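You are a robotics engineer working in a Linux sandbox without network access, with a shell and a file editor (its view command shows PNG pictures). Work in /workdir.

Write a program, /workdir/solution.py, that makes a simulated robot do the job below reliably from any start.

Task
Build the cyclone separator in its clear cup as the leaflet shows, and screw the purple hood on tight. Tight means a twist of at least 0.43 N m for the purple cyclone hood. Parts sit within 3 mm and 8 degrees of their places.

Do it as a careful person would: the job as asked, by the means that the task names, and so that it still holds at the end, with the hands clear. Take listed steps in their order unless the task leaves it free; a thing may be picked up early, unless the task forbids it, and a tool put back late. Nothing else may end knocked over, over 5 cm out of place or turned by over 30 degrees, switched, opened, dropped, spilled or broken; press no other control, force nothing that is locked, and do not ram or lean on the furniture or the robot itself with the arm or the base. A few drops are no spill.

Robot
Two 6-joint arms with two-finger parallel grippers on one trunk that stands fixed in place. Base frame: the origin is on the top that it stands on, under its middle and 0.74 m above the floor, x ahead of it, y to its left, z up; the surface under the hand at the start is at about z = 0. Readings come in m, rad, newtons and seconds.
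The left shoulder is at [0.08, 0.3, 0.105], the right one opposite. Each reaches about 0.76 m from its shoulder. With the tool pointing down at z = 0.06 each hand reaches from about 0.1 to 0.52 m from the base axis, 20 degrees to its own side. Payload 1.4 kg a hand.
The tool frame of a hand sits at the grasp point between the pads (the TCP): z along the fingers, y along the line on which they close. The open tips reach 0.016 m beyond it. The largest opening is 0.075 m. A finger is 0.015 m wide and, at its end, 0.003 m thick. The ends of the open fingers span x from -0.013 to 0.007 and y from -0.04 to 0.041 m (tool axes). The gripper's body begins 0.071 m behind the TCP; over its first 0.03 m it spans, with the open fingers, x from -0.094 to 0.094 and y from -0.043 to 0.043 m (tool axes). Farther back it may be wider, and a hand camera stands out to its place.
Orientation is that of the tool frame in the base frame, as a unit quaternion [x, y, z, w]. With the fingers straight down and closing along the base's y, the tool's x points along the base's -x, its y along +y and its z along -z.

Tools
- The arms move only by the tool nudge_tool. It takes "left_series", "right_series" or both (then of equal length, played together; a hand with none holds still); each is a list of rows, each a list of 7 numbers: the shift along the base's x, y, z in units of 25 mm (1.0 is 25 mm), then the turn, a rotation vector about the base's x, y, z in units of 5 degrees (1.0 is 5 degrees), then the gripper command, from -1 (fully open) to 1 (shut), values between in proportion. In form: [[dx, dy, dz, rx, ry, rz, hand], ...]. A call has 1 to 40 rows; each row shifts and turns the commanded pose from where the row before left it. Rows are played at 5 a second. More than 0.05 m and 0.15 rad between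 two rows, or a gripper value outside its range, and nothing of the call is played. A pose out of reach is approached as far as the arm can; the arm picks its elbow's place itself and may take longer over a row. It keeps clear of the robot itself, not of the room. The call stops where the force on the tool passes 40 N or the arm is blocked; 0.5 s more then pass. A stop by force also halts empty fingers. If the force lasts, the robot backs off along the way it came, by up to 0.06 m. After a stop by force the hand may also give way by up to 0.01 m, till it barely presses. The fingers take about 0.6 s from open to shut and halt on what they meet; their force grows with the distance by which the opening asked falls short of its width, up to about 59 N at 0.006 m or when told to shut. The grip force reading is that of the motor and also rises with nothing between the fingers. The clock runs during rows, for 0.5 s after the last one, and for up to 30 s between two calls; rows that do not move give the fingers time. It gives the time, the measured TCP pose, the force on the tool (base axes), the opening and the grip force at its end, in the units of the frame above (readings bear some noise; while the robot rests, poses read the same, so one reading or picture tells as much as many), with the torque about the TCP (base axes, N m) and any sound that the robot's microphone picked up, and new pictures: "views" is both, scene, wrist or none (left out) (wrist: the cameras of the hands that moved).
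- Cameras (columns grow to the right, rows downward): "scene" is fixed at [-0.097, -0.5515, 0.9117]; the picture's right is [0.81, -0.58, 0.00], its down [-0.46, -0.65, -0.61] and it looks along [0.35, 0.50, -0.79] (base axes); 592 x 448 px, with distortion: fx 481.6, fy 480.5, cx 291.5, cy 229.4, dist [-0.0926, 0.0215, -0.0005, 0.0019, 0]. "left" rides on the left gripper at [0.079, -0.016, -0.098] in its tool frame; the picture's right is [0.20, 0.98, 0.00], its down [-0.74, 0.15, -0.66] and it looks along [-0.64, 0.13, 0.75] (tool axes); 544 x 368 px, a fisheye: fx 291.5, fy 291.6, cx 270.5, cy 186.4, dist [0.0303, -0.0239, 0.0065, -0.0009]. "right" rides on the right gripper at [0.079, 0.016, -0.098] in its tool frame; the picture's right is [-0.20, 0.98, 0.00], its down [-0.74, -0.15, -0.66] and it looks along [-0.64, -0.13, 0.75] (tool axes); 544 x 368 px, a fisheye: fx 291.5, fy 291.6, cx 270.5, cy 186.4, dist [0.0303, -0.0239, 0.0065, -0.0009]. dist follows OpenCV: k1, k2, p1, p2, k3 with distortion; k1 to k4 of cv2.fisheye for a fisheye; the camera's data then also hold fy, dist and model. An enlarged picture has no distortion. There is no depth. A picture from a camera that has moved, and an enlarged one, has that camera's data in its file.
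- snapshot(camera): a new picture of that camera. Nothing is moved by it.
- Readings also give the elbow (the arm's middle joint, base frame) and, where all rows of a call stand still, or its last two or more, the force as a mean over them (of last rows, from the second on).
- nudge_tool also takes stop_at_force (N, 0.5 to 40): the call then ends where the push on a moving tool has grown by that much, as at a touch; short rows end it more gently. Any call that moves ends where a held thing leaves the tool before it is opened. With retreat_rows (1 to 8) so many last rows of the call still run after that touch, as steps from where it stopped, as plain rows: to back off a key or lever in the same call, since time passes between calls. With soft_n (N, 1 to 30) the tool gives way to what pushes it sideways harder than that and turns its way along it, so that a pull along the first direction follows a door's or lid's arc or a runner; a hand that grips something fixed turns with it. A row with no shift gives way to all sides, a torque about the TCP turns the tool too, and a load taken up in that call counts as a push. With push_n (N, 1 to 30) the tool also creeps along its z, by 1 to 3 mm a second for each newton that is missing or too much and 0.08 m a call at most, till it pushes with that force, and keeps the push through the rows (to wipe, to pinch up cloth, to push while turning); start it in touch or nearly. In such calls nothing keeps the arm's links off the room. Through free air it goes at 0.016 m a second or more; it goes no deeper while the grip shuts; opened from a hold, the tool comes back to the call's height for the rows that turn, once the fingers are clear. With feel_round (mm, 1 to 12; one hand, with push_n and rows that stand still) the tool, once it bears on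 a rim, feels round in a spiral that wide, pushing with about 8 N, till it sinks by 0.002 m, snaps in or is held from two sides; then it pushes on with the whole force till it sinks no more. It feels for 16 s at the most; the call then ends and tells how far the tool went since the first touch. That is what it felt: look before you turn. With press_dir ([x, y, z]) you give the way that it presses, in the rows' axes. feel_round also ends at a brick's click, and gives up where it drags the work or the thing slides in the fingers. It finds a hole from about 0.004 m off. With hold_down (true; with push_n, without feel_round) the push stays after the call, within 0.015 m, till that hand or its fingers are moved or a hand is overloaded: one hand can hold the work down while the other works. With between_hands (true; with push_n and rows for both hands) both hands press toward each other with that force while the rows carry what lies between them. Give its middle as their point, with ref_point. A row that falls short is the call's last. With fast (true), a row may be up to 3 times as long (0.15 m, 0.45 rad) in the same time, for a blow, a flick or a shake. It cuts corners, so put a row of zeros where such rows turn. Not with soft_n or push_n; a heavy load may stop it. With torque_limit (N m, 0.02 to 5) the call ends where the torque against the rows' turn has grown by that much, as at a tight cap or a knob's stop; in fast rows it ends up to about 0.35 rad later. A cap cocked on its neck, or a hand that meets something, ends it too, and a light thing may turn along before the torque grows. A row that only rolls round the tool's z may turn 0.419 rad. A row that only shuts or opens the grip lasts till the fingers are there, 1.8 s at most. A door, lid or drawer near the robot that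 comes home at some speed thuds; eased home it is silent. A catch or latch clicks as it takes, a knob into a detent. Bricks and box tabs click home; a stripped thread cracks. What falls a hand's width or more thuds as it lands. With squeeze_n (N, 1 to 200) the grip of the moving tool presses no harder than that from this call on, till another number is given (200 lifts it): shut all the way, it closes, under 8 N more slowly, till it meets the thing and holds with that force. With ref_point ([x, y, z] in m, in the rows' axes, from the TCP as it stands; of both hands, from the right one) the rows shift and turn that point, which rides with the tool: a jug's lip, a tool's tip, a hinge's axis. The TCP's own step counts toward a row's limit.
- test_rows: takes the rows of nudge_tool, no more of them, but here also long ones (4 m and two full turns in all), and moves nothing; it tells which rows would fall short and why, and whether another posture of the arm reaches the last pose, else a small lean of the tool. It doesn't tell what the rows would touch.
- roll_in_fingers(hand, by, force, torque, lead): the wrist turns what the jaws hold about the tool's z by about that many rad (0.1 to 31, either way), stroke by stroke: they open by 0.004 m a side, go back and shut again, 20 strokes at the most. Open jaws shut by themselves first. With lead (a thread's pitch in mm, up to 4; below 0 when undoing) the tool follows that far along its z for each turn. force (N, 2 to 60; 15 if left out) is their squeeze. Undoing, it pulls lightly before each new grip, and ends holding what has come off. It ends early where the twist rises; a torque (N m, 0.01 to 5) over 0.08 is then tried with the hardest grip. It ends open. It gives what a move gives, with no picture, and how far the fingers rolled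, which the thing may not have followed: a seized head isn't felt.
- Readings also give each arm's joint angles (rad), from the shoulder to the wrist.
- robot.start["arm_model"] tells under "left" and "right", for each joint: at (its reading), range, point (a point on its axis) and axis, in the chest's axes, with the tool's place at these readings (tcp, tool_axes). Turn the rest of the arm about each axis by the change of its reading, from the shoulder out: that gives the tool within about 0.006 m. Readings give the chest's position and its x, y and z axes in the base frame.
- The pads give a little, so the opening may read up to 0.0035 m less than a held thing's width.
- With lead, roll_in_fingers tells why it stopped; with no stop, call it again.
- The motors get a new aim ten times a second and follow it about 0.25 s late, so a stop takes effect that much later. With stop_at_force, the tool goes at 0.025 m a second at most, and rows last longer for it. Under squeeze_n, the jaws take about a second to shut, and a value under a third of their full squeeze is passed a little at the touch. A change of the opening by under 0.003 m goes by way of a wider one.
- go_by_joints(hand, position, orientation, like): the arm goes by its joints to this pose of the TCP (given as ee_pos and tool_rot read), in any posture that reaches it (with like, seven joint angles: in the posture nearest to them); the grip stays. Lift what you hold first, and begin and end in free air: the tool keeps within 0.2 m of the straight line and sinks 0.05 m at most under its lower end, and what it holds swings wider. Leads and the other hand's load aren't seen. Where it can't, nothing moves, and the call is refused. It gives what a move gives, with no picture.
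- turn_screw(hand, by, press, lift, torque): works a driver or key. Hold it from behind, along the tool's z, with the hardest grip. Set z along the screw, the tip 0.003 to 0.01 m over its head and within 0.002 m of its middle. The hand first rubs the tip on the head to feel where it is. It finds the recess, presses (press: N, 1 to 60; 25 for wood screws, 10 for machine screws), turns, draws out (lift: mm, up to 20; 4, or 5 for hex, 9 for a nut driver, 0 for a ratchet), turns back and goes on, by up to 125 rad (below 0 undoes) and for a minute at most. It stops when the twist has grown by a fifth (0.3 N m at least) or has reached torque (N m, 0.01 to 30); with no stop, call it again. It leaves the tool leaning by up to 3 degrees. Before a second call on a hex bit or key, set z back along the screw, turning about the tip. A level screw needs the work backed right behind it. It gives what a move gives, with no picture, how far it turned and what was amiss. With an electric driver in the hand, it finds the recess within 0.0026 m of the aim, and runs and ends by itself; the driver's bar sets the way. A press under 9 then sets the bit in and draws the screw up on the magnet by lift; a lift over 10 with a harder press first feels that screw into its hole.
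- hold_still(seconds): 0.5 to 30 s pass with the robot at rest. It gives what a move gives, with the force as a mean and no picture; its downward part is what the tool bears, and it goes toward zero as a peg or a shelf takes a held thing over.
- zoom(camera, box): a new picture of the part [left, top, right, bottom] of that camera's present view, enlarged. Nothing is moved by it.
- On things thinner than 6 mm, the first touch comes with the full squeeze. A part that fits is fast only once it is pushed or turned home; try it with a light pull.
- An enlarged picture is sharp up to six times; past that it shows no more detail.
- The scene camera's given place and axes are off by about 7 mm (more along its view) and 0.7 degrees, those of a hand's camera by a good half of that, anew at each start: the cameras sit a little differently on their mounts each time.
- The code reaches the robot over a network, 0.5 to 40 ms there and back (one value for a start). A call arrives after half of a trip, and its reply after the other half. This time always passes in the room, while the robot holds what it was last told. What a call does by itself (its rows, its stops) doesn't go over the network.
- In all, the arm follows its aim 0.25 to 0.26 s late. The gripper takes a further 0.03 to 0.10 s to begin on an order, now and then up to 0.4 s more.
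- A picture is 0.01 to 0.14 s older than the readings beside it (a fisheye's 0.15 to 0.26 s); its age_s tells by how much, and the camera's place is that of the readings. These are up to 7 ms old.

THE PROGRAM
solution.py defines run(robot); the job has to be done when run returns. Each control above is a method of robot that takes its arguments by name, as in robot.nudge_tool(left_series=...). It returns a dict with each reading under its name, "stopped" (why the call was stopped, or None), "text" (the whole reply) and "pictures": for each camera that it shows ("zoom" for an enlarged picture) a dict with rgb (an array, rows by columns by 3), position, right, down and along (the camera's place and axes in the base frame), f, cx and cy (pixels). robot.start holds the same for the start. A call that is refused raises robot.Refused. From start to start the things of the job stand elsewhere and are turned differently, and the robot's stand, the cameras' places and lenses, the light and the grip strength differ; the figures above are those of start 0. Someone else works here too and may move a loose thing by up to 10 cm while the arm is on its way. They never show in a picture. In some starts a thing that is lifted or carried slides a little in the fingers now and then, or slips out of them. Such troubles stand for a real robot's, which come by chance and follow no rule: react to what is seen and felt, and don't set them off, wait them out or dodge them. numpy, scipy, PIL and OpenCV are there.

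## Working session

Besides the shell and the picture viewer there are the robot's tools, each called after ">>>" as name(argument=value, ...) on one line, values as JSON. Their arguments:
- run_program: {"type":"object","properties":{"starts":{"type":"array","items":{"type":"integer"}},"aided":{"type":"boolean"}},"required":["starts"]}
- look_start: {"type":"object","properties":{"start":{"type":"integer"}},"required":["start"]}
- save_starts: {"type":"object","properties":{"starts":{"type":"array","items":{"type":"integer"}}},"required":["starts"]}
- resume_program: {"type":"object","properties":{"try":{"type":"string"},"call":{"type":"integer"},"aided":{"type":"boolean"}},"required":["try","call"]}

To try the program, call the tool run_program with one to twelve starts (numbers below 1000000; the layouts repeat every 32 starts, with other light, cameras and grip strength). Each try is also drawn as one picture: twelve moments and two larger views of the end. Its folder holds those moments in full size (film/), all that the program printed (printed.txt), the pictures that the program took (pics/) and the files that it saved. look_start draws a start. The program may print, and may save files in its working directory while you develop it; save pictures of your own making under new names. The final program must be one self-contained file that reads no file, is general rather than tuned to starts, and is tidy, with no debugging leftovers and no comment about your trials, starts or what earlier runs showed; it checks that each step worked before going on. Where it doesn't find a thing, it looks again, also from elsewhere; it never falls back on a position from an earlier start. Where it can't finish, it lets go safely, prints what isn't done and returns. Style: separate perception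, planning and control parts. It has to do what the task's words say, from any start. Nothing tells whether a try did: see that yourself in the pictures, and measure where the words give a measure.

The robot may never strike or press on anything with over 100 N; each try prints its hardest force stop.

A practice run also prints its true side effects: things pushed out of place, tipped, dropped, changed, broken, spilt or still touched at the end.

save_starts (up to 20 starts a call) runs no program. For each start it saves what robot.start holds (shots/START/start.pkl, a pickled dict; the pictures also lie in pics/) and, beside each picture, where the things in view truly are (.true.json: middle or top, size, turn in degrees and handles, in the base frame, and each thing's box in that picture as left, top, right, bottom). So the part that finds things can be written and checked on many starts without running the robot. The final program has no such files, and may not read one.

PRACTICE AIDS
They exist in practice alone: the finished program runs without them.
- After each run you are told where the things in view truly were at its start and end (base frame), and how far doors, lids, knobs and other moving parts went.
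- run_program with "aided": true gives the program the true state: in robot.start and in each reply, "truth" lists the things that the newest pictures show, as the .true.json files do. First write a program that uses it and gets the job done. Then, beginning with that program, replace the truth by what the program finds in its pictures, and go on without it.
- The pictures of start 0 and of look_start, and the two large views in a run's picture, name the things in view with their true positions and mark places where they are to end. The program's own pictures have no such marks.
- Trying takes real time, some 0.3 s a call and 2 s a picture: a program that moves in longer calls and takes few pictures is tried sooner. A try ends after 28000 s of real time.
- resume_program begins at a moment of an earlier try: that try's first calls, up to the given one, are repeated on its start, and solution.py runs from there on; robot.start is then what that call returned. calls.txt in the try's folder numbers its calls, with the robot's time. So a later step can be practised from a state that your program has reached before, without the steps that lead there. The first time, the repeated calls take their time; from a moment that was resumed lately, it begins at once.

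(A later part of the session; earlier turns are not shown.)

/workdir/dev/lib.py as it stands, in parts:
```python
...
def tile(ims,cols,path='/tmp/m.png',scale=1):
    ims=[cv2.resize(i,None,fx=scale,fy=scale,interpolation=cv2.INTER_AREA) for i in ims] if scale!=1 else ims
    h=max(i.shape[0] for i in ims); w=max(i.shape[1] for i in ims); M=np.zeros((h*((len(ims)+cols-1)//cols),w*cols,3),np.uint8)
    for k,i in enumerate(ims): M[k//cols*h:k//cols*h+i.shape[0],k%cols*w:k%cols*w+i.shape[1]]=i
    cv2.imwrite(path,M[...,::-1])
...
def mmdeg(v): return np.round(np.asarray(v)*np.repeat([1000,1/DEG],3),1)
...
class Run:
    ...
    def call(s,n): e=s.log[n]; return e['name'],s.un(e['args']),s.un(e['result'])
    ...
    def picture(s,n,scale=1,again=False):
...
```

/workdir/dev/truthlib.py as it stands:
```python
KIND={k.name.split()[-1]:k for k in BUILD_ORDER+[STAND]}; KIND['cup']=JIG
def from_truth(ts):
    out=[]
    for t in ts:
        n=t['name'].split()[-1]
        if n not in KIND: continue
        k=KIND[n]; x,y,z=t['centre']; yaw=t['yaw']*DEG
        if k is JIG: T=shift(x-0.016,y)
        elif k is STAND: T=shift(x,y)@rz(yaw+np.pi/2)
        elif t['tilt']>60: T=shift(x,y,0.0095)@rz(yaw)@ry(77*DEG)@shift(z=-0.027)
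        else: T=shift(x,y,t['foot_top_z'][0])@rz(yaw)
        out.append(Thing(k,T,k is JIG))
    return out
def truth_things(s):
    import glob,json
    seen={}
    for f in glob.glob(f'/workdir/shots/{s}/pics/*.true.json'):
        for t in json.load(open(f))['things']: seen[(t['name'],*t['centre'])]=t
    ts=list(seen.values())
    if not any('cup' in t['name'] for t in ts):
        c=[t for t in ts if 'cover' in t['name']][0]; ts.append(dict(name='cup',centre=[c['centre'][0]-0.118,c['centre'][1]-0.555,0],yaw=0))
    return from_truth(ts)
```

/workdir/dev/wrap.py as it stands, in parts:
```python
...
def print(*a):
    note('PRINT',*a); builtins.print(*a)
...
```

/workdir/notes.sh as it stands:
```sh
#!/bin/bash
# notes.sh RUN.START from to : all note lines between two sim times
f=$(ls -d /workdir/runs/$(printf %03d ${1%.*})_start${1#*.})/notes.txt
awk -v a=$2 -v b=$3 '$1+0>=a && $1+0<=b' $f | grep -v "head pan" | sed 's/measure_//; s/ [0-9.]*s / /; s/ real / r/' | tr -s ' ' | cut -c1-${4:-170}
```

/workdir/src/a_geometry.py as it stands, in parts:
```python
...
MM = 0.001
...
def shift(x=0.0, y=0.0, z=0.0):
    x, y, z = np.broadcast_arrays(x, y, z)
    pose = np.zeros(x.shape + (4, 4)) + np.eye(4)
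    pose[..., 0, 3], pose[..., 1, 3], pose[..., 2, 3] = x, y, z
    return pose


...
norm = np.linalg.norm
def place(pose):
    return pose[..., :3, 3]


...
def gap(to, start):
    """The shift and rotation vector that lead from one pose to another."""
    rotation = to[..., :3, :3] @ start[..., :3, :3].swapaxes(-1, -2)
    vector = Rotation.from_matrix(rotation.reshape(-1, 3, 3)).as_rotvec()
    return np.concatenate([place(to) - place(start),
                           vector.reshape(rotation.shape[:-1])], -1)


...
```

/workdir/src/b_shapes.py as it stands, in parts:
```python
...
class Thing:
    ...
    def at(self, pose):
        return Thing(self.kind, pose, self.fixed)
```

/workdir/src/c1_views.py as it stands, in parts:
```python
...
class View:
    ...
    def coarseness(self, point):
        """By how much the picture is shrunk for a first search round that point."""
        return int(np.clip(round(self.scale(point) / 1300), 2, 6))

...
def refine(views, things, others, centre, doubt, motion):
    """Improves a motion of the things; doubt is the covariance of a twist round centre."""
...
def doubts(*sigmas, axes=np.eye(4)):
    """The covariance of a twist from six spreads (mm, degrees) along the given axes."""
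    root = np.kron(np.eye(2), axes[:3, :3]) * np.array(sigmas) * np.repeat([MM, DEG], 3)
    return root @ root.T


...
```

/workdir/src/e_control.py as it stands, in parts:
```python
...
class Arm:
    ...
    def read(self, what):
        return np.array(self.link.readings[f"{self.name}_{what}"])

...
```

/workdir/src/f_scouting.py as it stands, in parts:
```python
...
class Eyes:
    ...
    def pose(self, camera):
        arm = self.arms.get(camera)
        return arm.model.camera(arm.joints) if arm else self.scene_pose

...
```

>>> run_program(starts=[34,37,38,39,42,45], aided=true)

```text
start 34: the program ran to its end; ended at 612 s after 603 calls; force stops 0; side effects: none; picture: runs/026_start34/film.png
truly, at the start (base frame, m): grey dust tube middle [0.133, 0.027, 0.034], turned 92.0 degrees; orange dust skirt middle [0.24, 0.099, 0.014], turned -98.0 degrees; mesh shroud middle [0.427, 0.089, 0.025], turned -82.0 degrees; white cone deck middle [0.522, 0.261, 0.01], turned -39.0 degrees; yellow cyclone cone middle [0.285, -0.187, 0.027], turned 34.0 degrees; yellow cyclone cone middle [0.459, -0.015, 0.027], turned -103.0 degrees; yellow cyclone cone middle [0.475, -0.088, 0.027], turned 109.0 degrees; yellow cyclone cone middle [0.165, -0.13, 0.027], turned 50.0 degrees; yellow cyclone cone middle [0.203, -0.2, 0.027], turned -154.0 degrees; yellow cyclone cone middle [0.134, -0.247, 0.027], turned -110.0 degrees; blue vortex disc middle [0.419, -0.262, 0.018], turned -92.0 degrees; small pleated cartridge middle [0.251, -0.46, 0.015], turned 22.0 degrees; purple cyclone hood middle [0.438, -0.408, 0.053], turned 90.0 degrees; cone stand middle [0.282, -0.28, 0.02], turned -90.0 degrees; clear turbo brush cover middle [0.426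, 0.47, 0.029], turned -90.0 degrees; red comb middle [0.302, 0.47, 0.024], turned -90.0 degrees
truly, at the end (base frame, m): orange dust skirt middle [0.293, -0.083, 0.059], turned -126.0 degrees; mesh shroud middle [0.293, -0.084, 0.084], turned -112.0 degrees; yellow cyclone cone middle [0.264, -0.067, 0.095], turned -37.0 degrees; blue vortex disc middle [0.295, -0.084, 0.131], turned -31.0 degrees; small pleated cartridge middle [0.295, -0.084, 0.141], turned 112.0 degrees; purple cyclone hood middle [0.292, -0.084, 0.132], turned 66.0 degrees; cone stand middle [0.282, -0.28, 0.02], turned -90.0 degrees
The grey dust tube: it is no longer where it was seen.
The mesh shroud: the left arm was stopped: stopped in row 8 (left hand): the held thing left the tool; the commanded pose is now the measured one.
The yellow cyclone cone: the right arm cannot get there.
end; to do: 0 real 1773

start 37: the program ran to its end; ended at 600 s after 584 calls; force stops 0; side effects: none; picture: runs/026_start37/film.png
truly, at the start (base frame, m): grey dust tube middle [0.158, 0.11, 0.034], turned -7.0 degrees; orange dust skirt middle [0.302, 0.127, 0.014], turned 72.0 degrees; mesh shroud middle [0.456, 0.15, 0.025], turned 175.0 degrees; white cone deck middle [0.459, 0.338, 0.01], turned -84.0 degrees; yellow cyclone cone middle [0.496, -0.063, 0.027], turned -76.0 degrees; yellow cyclone cone middle [0.457, 0.016, 0.027], turned 127.0 degrees; yellow cyclone cone middle [0.209, -0.373, 0.027], turned -106.0 degrees; yellow cyclone cone middle [0.172, -0.13, 0.027], turned -39.0 degrees; yellow cyclone cone middle [0.278, -0.398, 0.027], turned -56.0 degrees; yellow cyclone cone middle [0.421, -0.06, 0.027], turned 158.0 degrees; blue vortex disc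 middle [0.423, -0.184, 0.018], turned 141.0 degrees; small pleated cartridge middle [0.066, -0.118, 0.015], turned 73.0 degrees; purple cyclone hood middle [0.537, -0.363, 0.053], turned -148.0 degrees; cone stand middle [0.282, -0.23, 0.02], turned -90.0 degrees; clear turbo brush cover middle [0.426, 0.52, 0.029], turned -90.0 degrees; red comb middle [0.302, 0.52, 0.024], turned -90.0 degrees
truly, at the end (base frame, m): grey dust tube middle [0.293, -0.034, 0.048], turned -32.0 degrees; orange dust skirt middle [0.293, -0.035, 0.059], turned 59.0 degrees; mesh shroud middle [0.293, -0.035, 0.084], turned 141.0 degrees; small pleated cartridge middle [0.293, -0.036, 0.141], turned 119.0 degrees; purple cyclone hood middle [0.292, -0.035, 0.132], turned -176.0 degrees; cone stand middle [0.282, -0.23, 0.02], turned -90.0 degrees; bearing block middle [0.247, 0.552, 0.022], turned -90.0 degrees
The mesh shroud: the left arm was stopped: stopped in row 9 (left hand): the held thing left the tool; the commanded pose is now the measured one.
The yellow cyclone cone: it is no longer where it was seen.
end; to do: 0 real 1811

start 38: the program ran to its end; ended at 625 s after 605 calls; force stops 0; side effects: none; picture: runs/026_start38/film.png
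truly, at the start (base frame, m): grey dust tube middle [0.319, 0.196, 0.034], turned -113.0 degrees; orange dust skirt middle [0.199, 0.017, 0.014], turned -25.0 degrees; mesh shroud middle [0.395, 0.054, 0.025], turned -88.0 degrees; white cone deck middle [0.452, 0.208, 0.01], turned 152.0 degrees; yellow cyclone cone middle [0.115, -0.121, 0.027], turned 98.0 degrees; yellow cyclone cone middle [0.074, -0.495, 0.027], turned 41.0 degrees; yellow cyclone cone middle [0.324, -0.453, 0.027], turned 28.0 degrees; yellow cyclone cone middle [0.188, -0.08, 0.027], turned 79.0 degrees; yellow cyclone cone middle [0.144, -0.181, 0.027], turned 119.0 degrees; yellow cyclone cone middle [0.425, -0.231, 0.027], turned -53.0 degrees; blue vortex disc middle [0.436, -0.335, 0.018], turned -2.0 degrees; small pleated cartridge middle [0.182, -0.395, 0.015], turned -104.0 degrees; purple cyclone hood middle [0.504, -0.48, 0.053], turned 102.0 degrees; clear turbo brush cover middle [0.426, 0.42, 0.029], turned -90.0 degrees; cone stand middle [0.282, -0.33, 0.02], turned -90.0 degrees; red comb middle [0.302, 0.42, 0.024], turned -90.0 degrees
truly, at the end (base frame, m): grey dust tube middle [0.293, -0.134, 0.048], turned -159.0 degrees; orange dust skirt middle [0.293, -0.134, 0.059], turned -43.0 degrees; mesh shroud middle [0.293, -0.134, 0.084], turned -89.0 degrees; white cone deck middle [0.293, -0.133, 0.102], turned 88.0 degrees; yellow cyclone cone middle [0.294, -0.099, 0.095], turned 153.0 degrees; yellow cyclone cone middle [0.324, -0.116, 0.095], turned -143.0 degrees; yellow cyclone cone middle [0.323, -0.152, 0.095], turned 26.0 degrees; yellow cyclone cone middle [0.262, -0.15, 0.095], turned 70.0 degrees; yellow cyclone cone middle [0.263, -0.115, 0.095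], turned 109.0 degrees; yellow cyclone cone middle [0.292, -0.169, 0.095], turned 22.0 degrees; blue vortex disc middle [0.293, -0.133, 0.131], turned 28.0 degrees; small pleated cartridge middle [0.294, -0.133, 0.141], turned -85.0 degrees; purple cyclone hood middle [0.292, -0.134, 0.132], turned 71.0 degrees; cone stand middle [0.282, -0.33, 0.02], turned -90.0 degrees; clear cyclone cup middle [0.308, -0.135, 0.049], turned -91.0 degrees
The orange dust skirt: it has been moved.
The orange dust skirt: it is no longer where it was seen.
The yellow cyclone cone: it is no longer where it was seen.
The yellow cyclone cone: it is no longer where it was seen.
end; to do: 0 real 1773

start 39: the program ran to its end; ended at 579 s after 605 calls; force stops 0; side effects: none; picture: runs/026_start39/film.png
truly, at the start (base frame, m): grey dust tube middle [0.173, 0.222, 0.034], turned 9.0 degrees; orange dust skirt middle [0.247, 0.406, 0.014], turned -167.0 degrees; mesh shroud middle [0.429, 0.256, 0.025], turned -87.0 degrees; white cone deck middle [0.544, 0.421, 0.01], turned 179.0 degrees; yellow cyclone cone middle [0.495, -0.002, 0.027], turned -2.0 degrees; yellow cyclone cone middle [0.36, -0.13, 0.027], turned 48.0 degrees; yellow cyclone cone middle [0.388, -0.282, 0.027], turned 136.0 degrees; yellow cyclone cone middle [0.166, -0.177, 0.027], turned 0.0 degrees; yellow cyclone cone middle [0.434, 0.0, 0.027], turned -94.0 degrees; yellow cyclone cone middle [0.428, 0.06, 0.027], turned 28.0 degrees; blue vortex disc middle [0.455, -0.102, 0.018], turned -18.0 degrees; small pleated cartridge middle [0.297, -0.279, 0.015], turned 149.0 degrees; purple cyclone hood middle [0.49, -0.257, 0.053], turned -95.0 degrees; cone stand middle [0.282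, -0.13, 0.02], turned -90.0 degrees; clear cyclone cup middle [0.308, 0.065, 0.049], turned -90.0 degrees; cyclone leaflet middle [0.636, 0.065, 0.133], turned -90.0 degrees
truly, at the end (base frame, m): grey dust tube middle [0.293, 0.065, 0.048], turned -34.0 degrees; orange dust skirt middle [0.294, 0.065, 0.059], turned 105.0 degrees; mesh shroud middle [0.293, 0.065, 0.084], turned -135.0 degrees; white cone deck middle [0.293, 0.065, 0.102], turned 150.0 degrees; yellow cyclone cone middle [0.323, 0.047, 0.095], turned 26.0 degrees; yellow cyclone cone middle [0.263, 0.048, 0.095], turned 79.0 degrees; yellow cyclone cone middle [0.293, 0.03, 0.095], turned -129.0 degrees; yellow cyclone cone middle [0.293, 0.1, 0.095], turned 15.0 degrees; yellow cyclone cone middle [0.323, 0.082, 0.095], turned -89.0 degrees; yellow cyclone cone middle [0.263, 0.083, 0.095], turned 87.0 degrees; blue vortex disc middle [0.294, 0.065, 0.131], turned 29.0 degrees; small pleated cartridge middle [0.294, 0.065, 0.141], turned -154.0 degrees; purple cyclone hood middle [0.292, 0.065, 0.132], turned -120.0 degrees; bearing block middle [0.247, 0.652, 0.022], turned -90.0 degrees; bearing block middle [0.247, 0.588, 0.022], turned -90.0 degrees; cone stand middle [0.282, -0.13, 0.02], turned -90.0 degrees
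The yellow cyclone cone: it is no longer where it was seen.
end; to do: 0 real 1906

start 42: the program ran to its end; ended at 507 s after 487 calls; force stops 0; side effects: none; picture: runs/026_start42/film.png
truly, at the start (base frame, m): grey dust tube middle [0.448, -0.114, 0.034], turned -117.0 degrees; orange dust skirt middle [0.316, 0.012, 0.014], turned -62.0 degrees; mesh shroud middle [0.213, -0.181, 0.025], turned -20.0 degrees; white cone deck middle [0.484, 0.035, 0.01], turned -44.0 degrees; yellow cyclone cone middle [0.332, -0.637, 0.027], turned -80.0 degrees; yellow cyclone cone middle [0.163, -0.579, 0.027], turned -139.0 degrees; yellow cyclone cone middle [0.231, -0.686, 0.027], turned 17.0 degrees; yellow cyclone cone middle [0.484, -0.4, 0.027], turned 71.0 degrees; yellow cyclone cone middle [0.159, -0.656, 0.027], turned 101.0 degrees; yellow cyclone cone middle [0.19, -0.447, 0.027], turned 97.0 degrees; blue vortex disc middle [0.452, -0.491, 0.018], turned -87.0 degrees; small pleated cartridge middle [0.093, -0.603, 0.015], turned 93.0 degrees; purple cyclone hood middle [0.492, -0.708, 0.053], turned -20.0 degrees; clear turbo brush cover middle [0.426, 0.22, 0.029], turned -90.0 degrees; clear cyclone cup middle [0.308, -0.335, 0.049], turned -90.0 degrees; red comb middle [0.302, 0.22, 0.024], turned -90.0 degrees
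truly, at the end (base frame, m): grey dust tube middle [0.293, -0.334, 0.048], turned -157.0 degrees; orange dust skirt middle [0.294, -0.334, 0.059], turned -117.0 degrees; mesh shroud middle [0.293, -0.335, 0.084], turned -53.0 degrees; yellow cyclone cone middle [0.294, -0.299, 0.095], turned 6.0 degrees; yellow cyclone cone middle [0.324, -0.317, 0.095], turned -45.0 degrees; yellow cyclone cone middle [0.294, -0.37, 0.095], turned -9.0 degrees; yellow cyclone cone middle [0.264, -0.317, 0.095], turned 28.0 degrees; yellow cyclone cone middle [0.264, -0.352, 0.095], turned -152.0 degrees; yellow cyclone cone middle [0.324, -0.353, 0.095], turned 113.0 degrees; blue vortex disc middle [0.295, -0.335, 0.131], turned -90.0 degrees; small pleated cartridge middle [0.295, -0.335, 0.141], turned 158.0 degrees; purple cyclone hood middle [0.292, -0.335, 0.132], turned -65.0 degrees; turbo brush shell middle [0.308, 0.445, 0.026], turned -90.0 degrees; small brush roll middle [0.262, 0.67, 0.034], turned -90.0 degrees; green turbine middle [0.343, 0.671, 0.034], turned -90.0 degrees; hose neck middle [0.44, 0.635, 0.034], turned -90.0 degrees
end; to do: 0 real 1578

start 45: the program ran to its end; ended at 550 s after 544 calls; force stops 0; side effects: none; picture: runs/026_start45/film.png
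truly, at the start (base frame, m): grey dust tube middle [0.44, -0.325, 0.034], turned -60.0 degrees; orange dust skirt middle [0.217, -0.055, 0.014], turned -56.0 degrees; mesh shroud middle [0.417, -0.142, 0.025], turned 24.0 degrees; white cone deck middle [0.567, 0.048, 0.01], turned -68.0 degrees; yellow cyclone cone middle [0.182, -0.306, 0.027], turned 37.0 degrees; yellow cyclone cone middle [0.267, -0.203, 0.027], turned 87.0 degrees; yellow cyclone cone middle [0.318, -0.643, 0.027], turned 65.0 degrees; yellow cyclone cone middle [0.091, -0.47, 0.027], turned 80.0 degrees; yellow cyclone cone middle [0.192, -0.546, 0.027], turned -93.0 degrees; yellow cyclone cone middle [0.357, -0.465, 0.027], turned 81.0 degrees; blue vortex disc middle [0.455, -0.505, 0.018], turned -67.0 degrees; small pleated cartridge middle [0.086, -0.645, 0.015], turned -47.0 degrees; purple cyclone hood middle [0.555, -0.658, 0.053], turned 88.0 degrees; clear turbo brush cover middle [0.426, 0.22, 0.029], turned -90.0 degrees; clear cyclone cup middle [0.308, -0.335, 0.049], turned -90.0 degrees; red comb middle [0.302, 0.22, 0.024], turned -90.0 degrees
truly, at the end (base frame, m): grey dust tube middle [0.293, -0.335, 0.048], turned -66.0 degrees; orange dust skirt middle [0.294, -0.335, 0.059], turned -123.0 degrees; mesh shroud middle [0.293, -0.334, 0.084], turned -20.0 degrees; white cone deck middle [0.294, -0.335, 0.102], turned -92.0 degrees; yellow cyclone cone middle [0.324, -0.353, 0.095], turned -85.0 degrees; yellow cyclone cone middle [0.295, -0.3, 0.095], turned -11.0 degrees; yellow cyclone cone middle [0.293, -0.37, 0.095], turned 62.0 degrees; yellow cyclone cone middle [0.263, -0.352, 0.095], turned -30.0 degrees; yellow cyclone cone middle [0.264, -0.317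, 0.095], turned 48.0 degrees; blue vortex disc middle [0.294, -0.336, 0.131], turned -32.0 degrees; purple cyclone hood middle [0.292, -0.335, 0.132], turned 30.0 degrees; turbo brush shell middle [0.308, 0.445, 0.026], turned -90.0 degrees; small brush roll middle [0.262, 0.67, 0.034], turned -90.0 degrees; green turbine middle [0.343, 0.671, 0.034], turned -90.0 degrees; bearing block middle [0.247, 0.252, 0.022], turned -90.0 degrees; hose neck middle [0.44, 0.635, 0.034], turned -90.0 degrees
The yellow cyclone cone: it is no longer where it was seen.
end; to do: 0 real 1736
```

```bash
cd /workdir; sort -k2 -n /tmp/mem.txt | tail -2; grep -h "maxrss" runs/026*/notes.txt; python3 dev/final.py 26; python3 dev/digest.py 26 | grep -v "^[0-9.]* [A-Z]* [lr] c[0-9.]* p[0-9]* |l.[0-9]* |h.[0-9]* |h.[0-9]* |a.[0-9]* |T z[-0-9.]* |a.[0-9]* |s.[0-9]* [-0-9 ]*$" | cut -c1-230
```

```text
06:38:02 1547 2437 0.43 25
06:39:22 1547 2436 0.35 25
 612.3 END maxrss MB 280 cpu 68
 600.1 END maxrss MB 277 cpu 67
 625.2 END maxrss MB 278 cpu 71
 578.9 END maxrss MB 287 cpu 66
 507.4 END maxrss MB 274 cpu 55
 549.6 END maxrss MB 267 cpu 65
026_start34 tube(1,0,0) skir(1,1,0) shro(1,-1,0) deck(1,-1,0) disc(2,-1,0) cart(2,-1,0) hood(0,0,6) cones r 36 34 35 35 37 33
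026_start37 tube(0,0,0) skir(1,-1,0) shro(0,-1,0) deck(0,-1,0) disc(1,-2,0) cart(1,-2,0) hood(0,0,6) cones r 34 33 36 36 36 35
026_start38 tube(1,1,0) skir(0,1,0) shro(0,1,0) deck(0,2,0) disc(0,1,0) cart(0,1,0) hood(0,0,6) cones r 36 36 34 34 36 34
026_start39 tube(1,0,0) skir(2,0,0) shro(1,0,0) deck(0,0,0) disc(1,-1,0) cart(2,-1,0) hood(0,0,6) cones r 36 35 35 34 35 34
026_start42 tube(1,1,0) skir(2,1,0) shro(1,1,0) deck(1,1,0) disc(1,1,0) cart(1,1,0) hood(0,0,6) cones r 36 37 34 35 33 36
026_start45 tube(1,0,0) skir(2,0,0) shro(1,0,0) deck(1,0,0) disc(0,0,0) cart(1,0,0) hood(0,0,6) cones r 36 35 35 36 34 34
##### 026_start34
cal resid  0.7 1.7 0.6 0.7 1.0 0.9
cal resid  1.2 1.2 0.7 1.2 0.6 0.9
73.4 survey 124s real 128 base [11.5 -8.5 0.0] true offset [12.1 -8.7 0.0 0.0 0.0 0.3]
73.4 TUBE r c0.0 p20 |l.10(#51 mv[11.8, 3.4, 6.5, 0.2, -0.2, -0.0] err[29.5 -73.6 6.0])
82.1 PRINT The grey dust tube: it is no longer where it was seen.
137.5 SHROUD l c0.6 p20 |l.65 |h.71
155.9   >> ['stopped in row 8 (left hand): the held thing left the tool; the commanded pose is now the measured one']
155.9 PRINT The mesh shroud: the left arm was stopped: stopped in row 8 (left hand): the held thing left the tool; the commanded pose is now the measured one.
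386.3 CONE r c8.8 p-5 |l.77^
392.8 PRINT The yellow cyclone cone: the right arm cannot get there.
612.3 END real 1773
612.3 END maxrss MB 280 cpu 68
Mz 24 0.06 0.06 0.08 0.11 0.09 0.25 0.57 0.67
##### 026_start37
^^^
cal resid  0.6 1.9 0.8 1.0 1.1 2.6
cal resid  1.2 1.9 1.5 1.0 0.8 0.8
66.1 survey 115s real 119 base [-1.4 -7.8 0.0] true offset [-0.9 -6.9 0.0 0.0 0.0 -0.7]
125.4 SHROUD l c0.4 p20 |l.73 |h.76
139.1   >> ['stopped in row 9 (left hand): the held thing left the tool; the commanded pose is now the measured one']
139.1 PRINT The mesh shroud: the left arm was stopped: stopped in row 9 (left hand): the held thing left the tool; the commanded pose is now the measured one.
234.1 CONE l c1.1 p25 |l.62 |h.64(#158 mv[1.2, 3.5, 1.4, 0.3, -2.1, -0.0] err[0.6 0.6 4.1]) |h.62 |a.58 |T z1.3 |a.58 |s.82 325 -51 95
272.9 CONE r c0.7 p20 |l.51(#171 mv[0.4, -2.2, -1.5, 0.6, 0.4, -0.0] err[1.2 -3.7 -1.6])
283.7 PRINT The yellow cyclone cone: it is no longer where it was seen.
600.1 END real 1811
600.1 END maxrss MB 277 cpu 67
Mz 24 0.14 0.07 0.08 0.05 0.14 0.02 0.23 0.73
##### 026_start38
^^^^
cal resid  1.1 1.0 1.1 0.8 1.4 1.0
cal resid  0.7 0.7 0.4 1.1 1.6 0.5
70.3 survey 122s real 126 base [-2.2 13.2 0.0] true offset [-2.9 13.6 0.0 0.0 0.0 -0.4]
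110.0 SKIRT r c0.1 p20 |l.81(#71 mv[19.3, 13.2, 0.5, -0.1, 0.4, -0.0] err[-40.4 -28.8 0.5])
124.0 PRINT The orange dust skirt: it has been moved.
128.0 SKIRT r c0.2 p20 |l.07(#86 mv[0.1, 1.2, 0.5, -0.1, 1.2, -0.0] err[-41.0 -28.6 0.9])
130.8 PRINT The orange dust skirt: it is no longer where it was seen.
274.2 CONE r c1.0 p15 |l.34(#171 mv[-1.8, -9.2, 0.3, 0.6, -0.6, 0.0] err[-1.0 -6.8 -0.4])
280.6 PRINT The yellow cyclone cone: it is no longer where it was seen.
284.9 CONE r c1.0 p15 |l.52(#182 mv[3.4, 0.8, 0.7, 0.2, 0.0, 0.0] err[2.6 -4.7 1.4])
289.7 PRINT The yellow cyclone cone: it is no longer where it was seen.
293.9 CONE r c1.2 p15 |l.64(#193 mv[-4.1, 1.0, 1.9, -0.2, -0.3, 0.0] err[-1.7 -4.3 2.0]) |h.64 |h.64 |a.71 |T z-0.7 |a.71 |s.81 323 -116 95
625.2 END real 1773
625.2 END maxrss MB 278 cpu 71
Mz 24 0.11 0.05 0.05 0.05 0.08 0.06 0.31 0.67
##### 026_start39
cal resid  0.9 1.4 2.1 0.2 1.7 1.2
cal resid  1.6 1.8 1.2 4.4 0.7 0.3
68.0 survey 120s real 124 base [-0.1 -0.6 0.0] true offset [-0.4 -0.5 0.0 0.0 0.0 0.3]
242.6 CONE r c0.4 p25 |l.46(#156 mv[1.8, -0.7, -1.0, -0.2, 0.7, -0.0] err[2.9 -1.9 -1.1])
247.7 PRINT The yellow cyclone cone: it is no longer where it was seen.
578.9 END real 1906
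578.9 END maxrss MB 287 cpu 66
Mz 27 0.13 0.08 0.11 0.12 0.02 0.35 0.60 0.65
##### 026_start42
cal resid  1.3 2.6 2.3 1.0
cal resid  0.3 1.0 0.7 0.9 0.8 0.6
57.9 survey 99s real 104 base [24.0 -15.1 0.0] true offset [25.0 -16.1 0.0 0.0 0.0 0.1]
338.8 DISC r c0.5 p20 |l.74 |h.72(#203 mv[0.1, -0.4, -7.5, 0.2, -0.8, -3.8] err[-1.1 -0.8 0.5]) |h.70 |a.55 |T z-0.2 |a.58 |s.66 294 -334 131
507.4 END real 1578
507.4 END maxrss MB 274 cpu 55
Mz 23 0.08 0.08 0.10 0.10 0.07 0.01 0.33 0.66
##### 026_start45
cal resid  1.0 1.1
cal resid  0.4 0.6 0.7 0.7 0.8 0.5
49.2 survey 89s real 94 base [51.7 9.7 0.0] true offset [52.4 9.4 0.0 0.0 0.0 -0.1]
131.4 DECK r c3.0 p40 |l.79 |h.70 |h.64 |a.61 |F z13.9 |h.64 |a.63 |F z12.8 |h.65 |a.66 |F z14.8 |h.64 |a.63 |T z0.5 |a.63 |s.81 294 -336 102
176.4 CONE r c1.1 p25 |l.68 |h.66 |h.61(#125 mv[0.2, -1.2, -1.3, 0.3, 0.5, -0.0] err[0.7 -3.8 -0.8]) |a.69 |T z-1.5 |a.66 |s.82 293 -371 95
241.4 CONE r c1.0 p25 |l.36(#153 mv[-2.3, -5.7, -0.7, 0.9, 0.0, 0.0] err[-1.8 -5.2 -0.7])
246.2 PRINT The yellow cyclone cone: it is no longer where it was seen.
549.6 END real 1736
549.6 END maxrss MB 267 cpu 65
Mz 26 0.06 0.10 0.05 0.08 0.11 0.10 0.31 0.66
```

```bash
cd /workdir; ./notes.sh 26.34 137.5 166 150; echo; ./notes.sh 26.37 125.4 145 150; echo;  ./notes.sh 26.45 131.4 177 150
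```

```text
 137.5 r v0.06 at [288 -110 120] err [0.7 -1.5 0.4 -0.1 -0.1 -0.1] F [-1 0 -1] Mz 0.00 w 64.2
 137.5 #92 assembly v68 sup 0.68 n 669 top moves [-0.3 -1.0 -0.2] [-0.1 0.1 0.0]
 137.5 #93 seated v68 skirt sup 0.81 n 307 moved [0.9 1.3 0.2 0.1 -0.0 0.0] err[-0.4 -0.6 0.0] tilt 0.0/0 true[293 -84 59]
 137.5 == choose_move r248 MESH SHROUD left cost 0.6 pitch 20 final True[24 21 95 46 97 20][53 26 75 61 97 19]
 142.3 r v0.20 at [248 -481 277] err [-1.8 0.8 1.3 -0.7 0.1 0.2] F [0 0 -2] Mz 0.01 w 64.2
 148.1 l v0.20 at [418 136 95] err [0.6 -0.6 -0.2 -0.2 -0.2 -0.4] F [-3 2 -1] Mz -0.01 w 27.0
 148.1 #106 loose v76 shroud sup 0.65 n 769 moved [1.1 1.7 0.0 0.5 -0.3 0.0] err[1.5 2.1 -0.0] tilt 0.5/0 true[427 89 25]
 150.1 l v0.06 at [435 137 55] err [0.8 -0.1 2.5 -0.1 -0.4 0.1] F [-0 -0 1] Mz -0.02 w 27.0
 152.9 l v0.06 at [433 138 75] err [-2.5 1.5 -5.9 0.5 1.3 -0.0] F [-0 0 -1] Mz -0.02 w 1.9
 152.9 #108 held v77 shroud sup 0.71 n 735 moved [0.7 0.8 0.2 0.6 0.1 -0.0] err[1.0 1.4 1.6] tilt 1.9/2 true[425 92 42]
 155.9 >> ['stopped in row 8 (left hand): the held thing left the tool; the commanded pose is now the measured one']
 155.9 l v0.15 at [382 75 162] err [53.7 120.9 3.1 -5.3 -5.9 19.5] F [1 -0 1] Mz 0.00 w 0.1
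 155.9 PRINT The mesh shroud: the left arm was stopped: stopped in row 8 (left hand): the held thing left the tool; the commanded pose is now the meas
 159.7 l v0.06 at [363 84 203] err [0.4 1.2 1.5 -0.6 -0.5 0.1] F [-0 -0 -1] Mz 0.00 w 10.9
 159.7 #120 find v84 mesh shroud 1 of 1 [440 123 25]
 159.7 == choose_move r279 MESH SHROUD left cost 0.6 pitch 20 final True[31 19 99 44 84 -16][65 28 72 61 85 -12]
 162.5 l v0.20 at [389 101 99] err [1.8 1.5 3.1 -0.4 -0.4 0.5] F [1 -1 1] Mz 0.01 w 26.8
 162.5 #121 loose v86 shroud sup 0.69 n 684 moved [-0.5 -1.2 0.3 0.1 -0.3 0.0] err[1.3 0.2 0.7] tilt 0.1/0 true[427 130 25]
 164.7 l v0.06 at [397 88 56] err [0.3 0.4 2.7 -0.3 -0.2 0.3] F [-0 0 0] Mz -0.03 w 26.8

 125.4 l v0.06 at [283 -27 121] err [1.7 -0.7 0.8 -0.1 -0.3 -0.1] F [-1 1 -1] Mz -0.04 w 63.5
 125.4 #76 assembly v59 sup 0.71 n 697 top moves [1.2 0.0 2.6] [-0.2 -0.2 0.0]
 125.4 #77 seated v59 skirt sup 0.75 n 290 moved [1.0 -0.4 0.4 0.5 0.5 0.0] err[1.3 -0.4 3.0] tilt 0.4/1 true[293 -35 59]
 125.4 == choose_move r216 MESH SHROUD left cost 0.4 pitch 20 final True[27 21 95 43 84 -15][62 16 89 55 85 -10]
 129.0 l v0.20 at [411 116 99] err [4.2 -0.2 4.0 -0.0 -0.6 0.2] F [-2 -0 1] Mz 0.04 w 26.8
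 129.0 #90 loose v67 shroud sup 0.73 n 702 moved [-2.5 0.8 1.6 0.2 -0.2 -0.0] err[0.5 0.0 1.6] tilt 0.2/0 true[456 150 25]
 131.2 l v0.06 at [415 103 56] err [0.3 -3.0 1.9 -0.3 -0.4 -0.5] F [1 0 1] Mz -0.01 w 26.8
 132.1 l v0.03 at [414 105 53] err [-1.5 -0.9 -1.3 0.3 0.3 -0.3] F [0 1 -0] Mz -0.03 w 26.8
 133.0 l v0.03 at [415 107 53] err [0.2 0.3 -1.1 0.2 0.0 -0.0] F [-0 -1 0] Mz -0.04 w 26.8
 135.8 l v0.06 at [412 110 74] err [-4.0 2.7 -4.9 0.4 0.8 0.1] F [-0 -0 -2] Mz 0.00 w 2.9
 135.8 #92 held v68 shroud sup 0.76 n 735 moved [0.2 1.3 -0.2 0.0 -0.0 -0.0] err[0.1 0.3 1.1] tilt 0.9/1 true[452 154 45]
 139.1 >> ['stopped in row 9 (left hand): the held thing left the tool; the commanded pose is now the measured one']
 139.1 l v0.15 at [360 57 192] err [123.0 108.2 35.2 -1.3 -1.0 21.4] F [-1 -1 1] Mz 0.01 w 0.0
 139.1 PRINT The mesh shroud: the left arm was stopped: stopped in row 9 (left hand): the held thing left the tool; the commanded pose is now the meas
 142.8 l v0.06 at [354 74 230] err [3.3 2.6 -3.3 0.2 -0.1 0.6] F [-1 1 -2] Mz 0.03 w 10.9
 142.8 #104 find v75 mesh shroud 1 of 1 [450 138 25]
 142.8 == choose_move r244 MESH SHROUD left cost 0.4 pitch 20 final True[15 20 98 42 95 16][48 18 87 55 91 4]

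 131.4 r v0.06 at [322 -271 155] err [-0.5 1.1 1.4 0.1 -0.5 0.1] F [-0 -0 -0] Mz 0.07 w 13.9
 131.4 #86 assembly v63 sup 0.65 n 650 top moves [0.3 -0.5 0.4] [0.0 0.3 -0.3]
 131.4 #87 seated v63 shroud sup 0.70 n 679 moved [-0.2 -0.7 0.4 -0.1 -0.5 0.0] err[-0.9 -1.2 0.9] tilt 0.2/0 true[293 -335 84]
 131.4 == choose_move r242 WHITE CONE DECK right cost 3.0 pitch 40 final True[34 58 48 35 90 -2][-18 -33 136 44 71 -26]
 136.1 r v0.20 at [594 35 62] err [1.9 -1.0 4.5 0.3 -0.4 -0.5] F [-2 -2 1] Mz -0.02 w 38.8
 136.1 #99 loose v71 deck sup 0.79 n 784 moved [-4.4 0.0 -0.6 0.3 0.2 -0.1] err[-2.4 1.3 -0.7] tilt 0.4/0 yaw -0.5 true[567 48 10]
 138.6 r v0.06 at [613 54 26] err [2.1 1.0 3.3 0.3 -0.6 0.2] F [-4 -3 -0] Mz 0.02 w 38.8
 139.5 r v0.03 at [610 54 21] err [-0.6 0.5 -1.5 -0.0 -0.0 0.1] F [-0 -0 1] Mz 0.01 w 38.8
 142.4 r v0.06 at [607 51 38] err [-2.5 -2.9 -7.6 -0.7 1.1 -0.1] F [-1 0 -1] Mz 0.00 w 14.3
 142.4 #101 held v72 deck sup 0.70 n 655 moved [-1.2 0.5 -0.3 -0.1 0.1 0.1] err[-2.3 1.7 0.2] tilt 1.5/2 yaw -0.5 true[563 45 26]
 148.6 r v0.15 at [335 -328 147] err [-0.8 0.5 1.6 -0.4 -0.2 -0.1] F [2 -0 1] Mz 0.03 w 14.3
 149.8 r v0.06 at [336 -328 136] err [-0.1 0.0 -1.6 -0.0 0.2 -0.1] F [0 1 1] Mz -0.02 w 14.3
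 149.8 #102 held v73 deck sup 0.64 n 654 moved [-0.0 -0.0 -0.0 -0.1 0.0 -0.0] err[-1.0 -0.1 0.3] tilt 0.2/0 yaw -0.1 true[293 -335 124]
 149.8 #103 assembly v74 sup 0.61 n 654 top moves [-0.3 0.1 0.5] [0.3 0.2 0.1]
 152.0 r v0.03 at [336 -328 133] err [-0.0 -0.3 -0.9 0.1 0.3 0.1] F [-0 1 0] Mz -0.04 w 14.3
 153.5 r v0.03T at [338 -328 128] err [1.5 -0.2 5.8 -0.0 -1.1 -0.1] F [-1 -0 4] Mz -0.02 w 14.3
 153.5 == lower r279 False z 13.9
 154.8 r v0.06 at [336 -328 136] err [-0.3 0.1 -2.6 0.0 0.2 -0.0] F [-1 0 -1] Mz 0.01 w 14.3
 154.8 #104 held v75 deck sup 0.64 n 656 moved [0.0 -0.0 -0.0 -0.0 -0.0 -0.0] err[-0.4 0.1 0.8] tilt 0.5/0 yaw 0.0 true[292 -335 123]
 154.8 #105 assembly v76 sup 0.63 n 660 top moves [0.5 -0.1 1.2] [0.1 -0.1 0.1]
 156.9 r v0.03 at [337 -329 137] err [0.6 -0.4 2.5 -0.3 -0.5 0.0] F [0 0 -0] Mz -0.03 w 14.3
 158.2 r v0.03T at [337 -329 128] err [0.3 -0.3 4.7 -0.4 -0.7 0.1] F [-1 0 4] Mz -0.01 w 14.3
 158.2 == lower r290 False z 12.8
 159.6 r v0.06 at [337 -328 138] err [0.7 -0.2 -1.0 -0.0 0.5 -0.1] F [-0 0 -1] Mz 0.01 w 14.3
 159.6 #106 held v77 deck sup 0.65 n 656 moved [0.0 -0.0 -0.0 -0.0 -0.0 -0.0] err[-0.8 -0.5 1.0] tilt 0.4/0 yaw 0.0 true[294 -335 125]
 159.6 #107 assembly v78 sup 0.66 n 649 top moves [0.4 -0.5 0.9] [0.2 0.0 0.1]
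 161.9 r v0.03 at [338 -328 135] err [0.1 0.6 0.8 0.3 -0.2 -0.1] F [0 1 -0] Mz -0.01 w 14.3
 163.3 r v0.03T at [338 -329 129] err [0.2 -0.1 6.7 -0.1 -0.6 -0.1] F [-3 -0 4] Mz -0.05 w 14.3
 163.3 == lower r302 False z 14.8
 164.6 r v0.06 at [336 -329 136] err [-0.2 -0.1 -2.7 -0.0 0.1 -0.0] F [0 2 -1] Mz 0.03 w 14.3
 164.6 #108 held v79 deck sup 0.64 n 655 moved [0.0 -0.0 -0.0 -0.0 -0.0 -0.0] err[-0.7 0.3 1.2] tilt 0.2/0 yaw 0.1 true[293 -336 123]
 164.6 #109 assembly v80 sup 0.63 n 654 top moves [0.2 -0.0 0.6] [0.2 0.1 0.0]
 166.9 r v0.03 at [335 -329 135] err [0.2 -0.8 0.7 -0.3 -0.0 -0.1] F [0 1 -2] Mz -0.01 w 14.3
 168.2 r v0.03T at [335 -329 124] err [-0.2 -0.3 1.2 -0.3 -0.2 0.0] F [0 -0 1] Mz -0.01 w 14.3
 169.6 r v0.03T at [337 -329 115] err [1.9 -0.7 7.9 0.0 -0.9 0.1] F [-2 0 6] Mz 0.01 w 14.3
 170.5 r v0.03 at [336 -329 115] err [1.5 -0.3 2.6 0.0 -0.7 0.1] F [-2 -0 2] Mz 0.04 w 14.3
 171.4 r v0.03 at [337 -329 115] err [1.6 -0.5 2.2 -0.3 -0.5 -0.1] F [-2 -3 4] Mz 0.14 w 14.3
 172.4 r v0.03 at [336 -329 115] err [1.4 -0.3 2.4 -0.1 -0.6 -0.1] F [1 0 2] Mz -0.01 w 14.3
 172.4 == lower r326 True z 0.5
 176.4 r v0.06 at [309 -335 150] err [-0.1 0.6 0.3 -0.1 -0.2 -0.3] F [-0 1 -1] Mz -0.04 w 25.1
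 176.4 #110 assembly v81 sup 0.63 n 942 top moves [1.0 -0.1 1.1] [0.2 -0.2 0.0]
 176.4 #111 seated v81 deck sup 0.81 n 361 moved [0.1 -0.4 0.1 -0.1 0.2 -0.1] err[-0.8 0.3 1.2] tilt 0.1/0 yaw -0.0 true[294 -336 102]
 176.4 == choose_move r340 YELLOW CYCLONE CONE right cost 1.1 pitch 25 final True[-51 22 95 40 96 8][-9 -15 118 63 111 49]
```

```bash
cd /workdir; cat show.py; python3 - <<'EOF'
exec(open('/workdir/dev/lib.py').read())
ims=[]
for r,n in (('26.37',171),('26.38',171),('26.38',182),('26.39',156),('26.45',153),('26.38',193)):
    ims.append(Run(r).picture(n,scale=0.8))
tile(ims,3)
EOF
```

```text
import sys
exec(open('/workdir/dev/lib.py').read())
R=Run(sys.argv[1]); cols=int(sys.argv[2]); sc=float(sys.argv[3]); ims=[]
for a in sys.argv[4:]:
    if a[0]=='v': ims.append(label(draw(R.view(int(a[1:])),[],scale=sc),a))
    elif a[0]=='r': ims.append(label(draw(R.view(int(a[1:])),[],scale=sc,mask=False),a))
    elif a[0]=='a': ims.append(R.picture(int(a[1:]),sc,True))
    else: ims.append(R.picture(int(a),sc))
tile(ims,cols)
```

View /tmp/m.png

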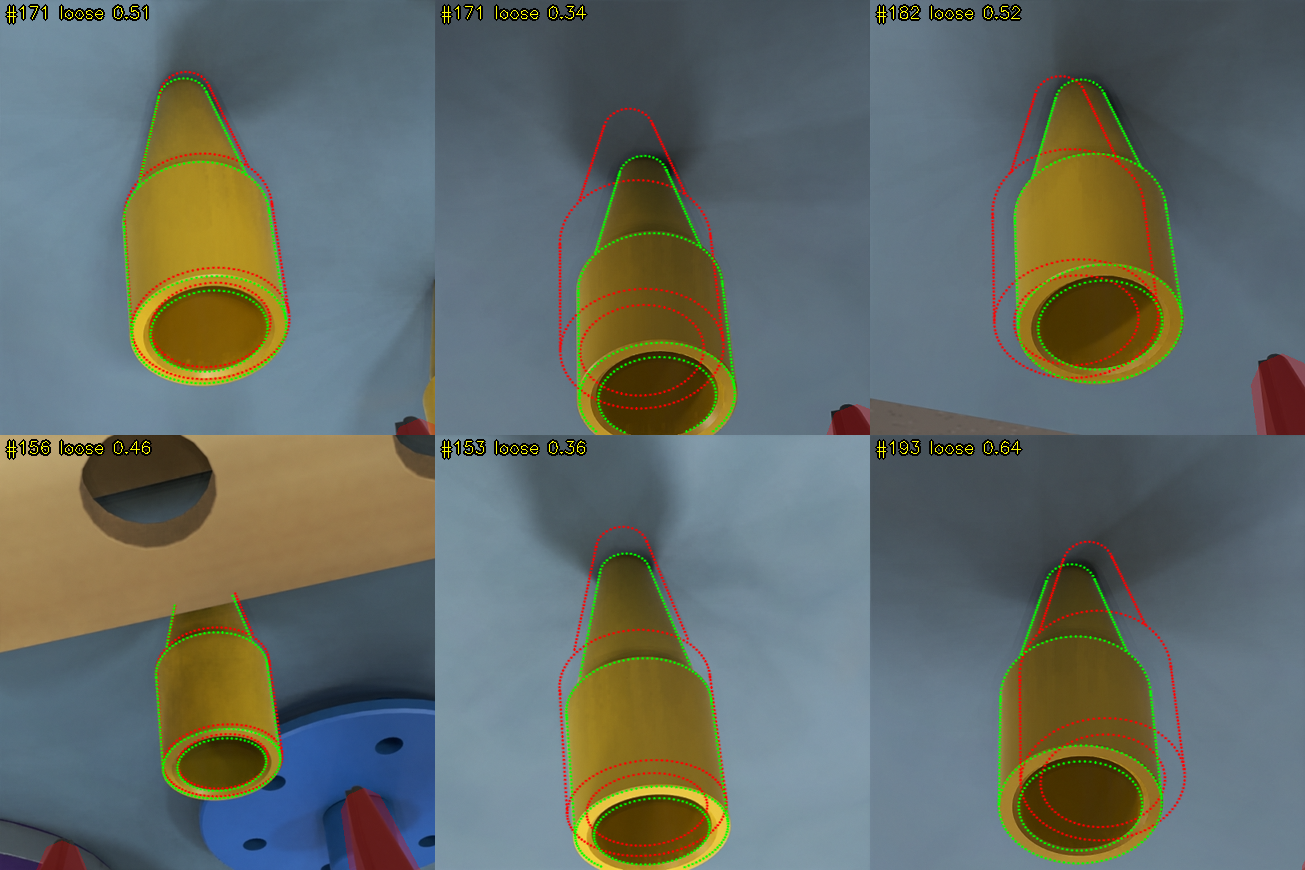

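```bash
cd /workdir; cat /tmp/t1.py; cat /tmp/w.py
```

```text
exec(open('/workdir/dev/lib.py').read())
for rn in map(int,sys.argv[1:]):
  R=Run(rn)
  for e in R.log:
    if e['name'] in('measure_loose','measure_held','measure_seated'):
        name,a,r=R.call(e['n']); f=globals()[name](*a); v=a[0][-1] if isinstance(a[0],list) else a[0]
        c=[t for t in R.truth(v.num) if t.kind is a[1].kind]
        if not c: continue
        t=min(c,key=lambda t:norm(t.middle-a[1].middle))
        print(e['n'],name[8:],a[1].kind.name.split()[-1],'%.2f->%.2f'%(r.support,f.support),np.round((a[1].at(f.pose).middle-t.middle)*1000,1),'tilt %.1f'%(tilt(f.pose)/DEG),end=' | ' if e['n']%2 else '\n')
exec(open('/workdir/dev/lib.py').read())
def wpic(R,n,scale=1.7):
    name,a,r=R.call(n); r=globals()[name](*a); v=a[0][-1] if isinstance(a[0],list) else a[0]
    o=Outline(v,[a[1].at(r.pose)],a[2]); o.search(3); m,w,_=o.compare(np.eye(4),a[1].middle,0.7)
    im=draw(v,[],scale=scale)
    for (x,y),ww in zip(o.pixels,w): cv2.circle(im,(int(((x+.5)*scale-.5)*16),int(((y+.5)*scale-.5)*16)),14,(int(255*(1-ww)),int(255*ww),0),-1,cv2.LINE_AA,4)
    print(n,r.support,w.mean(),v.picture.get('age_s'),v.scale(a[1].middle)); return im
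if __name__=='__main__': tile([wpic(Run(int(x.split(':')[0])),int(x.split(':')[1])) for x in sys.argv[1:]],2)
```

```bash
cd /workdir; sed -i 's/Run(int(x.split(.:.)\[0\]))/Run(x.split(":")[0])/' /tmp/w.py; cp /tmp/w.py dev/w.py; python3 dev/w.py 26.38:171 26.45:153; python3 - <<'EOF'
import cv2
im=cv2.imread('/tmp/m.png'); h,w=im.shape[:2]; cv2.imwrite('/tmp/m.png',cv2.hconcat([im[280:,230:700],im[280:,w//2+220:w//2+690]]))
EOF
```

```text
171 0.33785034261630176 0.2700239919699104 0.181 7408.918886424864
153 0.3576608484322693 0.37703094864033837 0.186 7371.9074530846065
```

View /tmp/m.png

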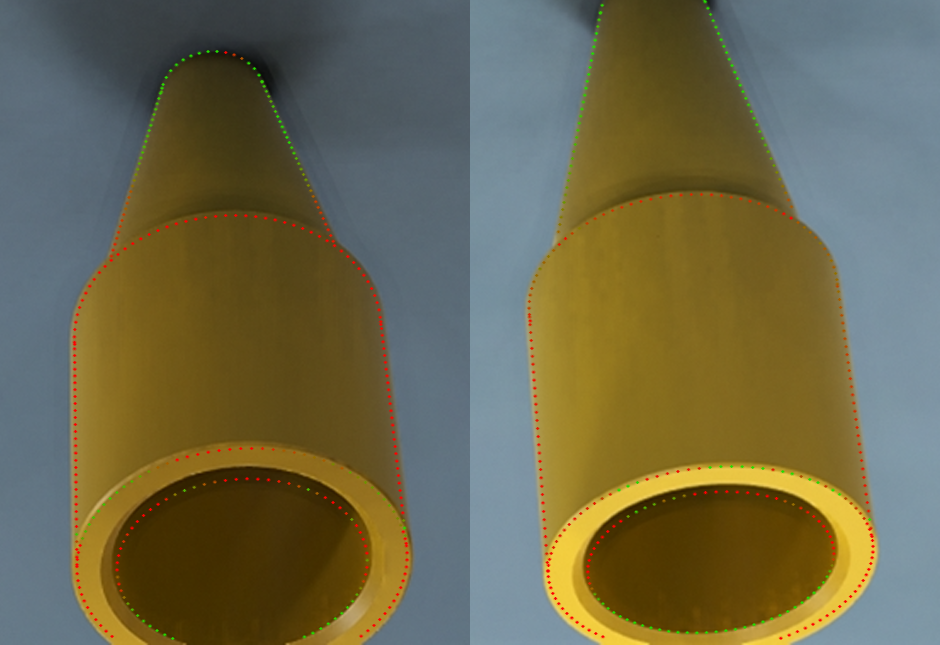

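```bash
cd /workdir; cat > /tmp/t2.py <<'EOF'
exec(open('/workdir/dev/lib.py').read())
for r,n in (('26.38',171),('26.45',153),('26.39',156)):
    R=Run(r); name,a,res=R.call(n); v,th,oth=a
    print(r,n,v.coarseness(th.middle))
    for sig in ((15,15,3.5,0.8,0.8,10),(15,15,8,0.8,0.8,10),(15,15,3.5,2,2,10),(15,15,8,3,3,10)):
        m=res.motion; s=''
        for k in range(4):
            f=refine([v],[th],oth,th.middle,doubts(*sig),m); m=f.motion; s+=' %.2f'%f.support
        print(sig,s,mmdeg(gap(th.at(f.pose).pose@shift(z=0.027),th.pose@shift(z=0.027))))
    ray=th.middle-place(v.pose); ray/=norm(ray)
    for d in (-8,-5,-2.5,2.5):
        f=refine([v],[th],oth,th.middle,doubts(15,15,3.5,0.8,0.8,10),shift(*ray*d*MM)@res.motion); print(d,'%.2f'%f.support,mmdeg(gap(f.pose@shift(z=0.027),th.pose@shift(z=0.027))))
EOF
python3 /tmp/t2.py
```

```text
26.38 171 6
(15, 15, 3.5, 0.8, 0.8, 10)  0.29 0.08 0.29 0.31 [-2.1 -9.6  0.1  0.7 -0.6  0. ]
(15, 15, 8, 0.8, 0.8, 10)  0.20 0.14 0.22 0.26 [-1.8 -8.8  1.1  0.4 -0.4  0. ]
(15, 15, 3.5, 2, 2, 10)  0.25 0.24 0.29 0.26 [-2.1 -9.4  0.4  0.6 -0.5  0. ]
(15, 15, 8, 3, 3, 10)  0.10 0.13 0.35 0.09 [-1.8 -8.7  1.2  0.5 -0.6  0. ]
-8 0.25 [-2.  -9.3  0.4  0.6 -0.5  0. ]
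-5 0.25 [-2.1 -9.4  0.4  0.6 -0.5  0. ]
-2.5 0.29 [-2.1 -9.5  0.2  0.6 -0.5  0. ]
2.5 0.28 [-2.1 -9.6  0.2  0.7 -0.6  0. ]
26.45 153 6
(15, 15, 3.5, 0.8, 0.8, 10)  0.25 0.36 0.41 0.41 [-2.2 -5.8 -0.5  0.7  0.   0. ]
(15, 15, 8, 0.8, 0.8, 10)  0.20 0.34 0.01 0.35 [-2.4 -6.3 -0.9  1.  -0.   0. ]
(15, 15, 3.5, 2, 2, 10)  0.54 0.34 0.40 0.37 [-2.4 -6.2 -0.9  0.9 -0.   0. ]
(15, 15, 8, 3, 3, 10)  0.64 0.25 0.29 0.03 [-2.3 -6.  -0.5  0.8  0.1  0. ]
-8 0.35 [-2.1 -5.5 -0.3  0.7  0.   0. ]
-5 0.64 [-2.  -5.4 -0.2  0.5  0.2  0. ]
-2.5 0.22 [-2.4 -6.2 -0.8  1.  -0.   0. ]
2.5 0.40 [-2.2 -5.9 -0.6  0.8  0.   0. ]
26.39 156 4
(15, 15, 3.5, 0.8, 0.8, 10)  0.13 0.17 0.12 0.15 [ 1.7 -0.6 -0.9  0.2  1.2 -0. ]
(15, 15, 8, 0.8, 0.8, 10)  0.15 0.20 0.44 0.66 [ 0.7 -0.5  0.4 -0.2 -0.1 -0. ]
(15, 15, 3.5, 2, 2, 10)  0.13 0.13 0.16 0.12 [ 2.2 -0.9 -1.4 -0.2  1.7 -0. ]
(15, 15, 8, 3, 3, 10)  0.15 0.14 0.37 0.17 [ 1.7 -0.6 -0.9  0.2  1.2 -0. ]
-8 0.12 [ 4.5 -0.9 -2.8  0.1  1.  -0. ]
-5 0.13 [ 3.4 -0.8 -2.   0.1  1.  -0. ]
-2.5 0.18 [ 0.8 -0.4 -0.2  0.2  1.1 -0. ]
2.5 0.15 [ 1.2 -0.5 -0.5  0.1  1.  -0. ]
```

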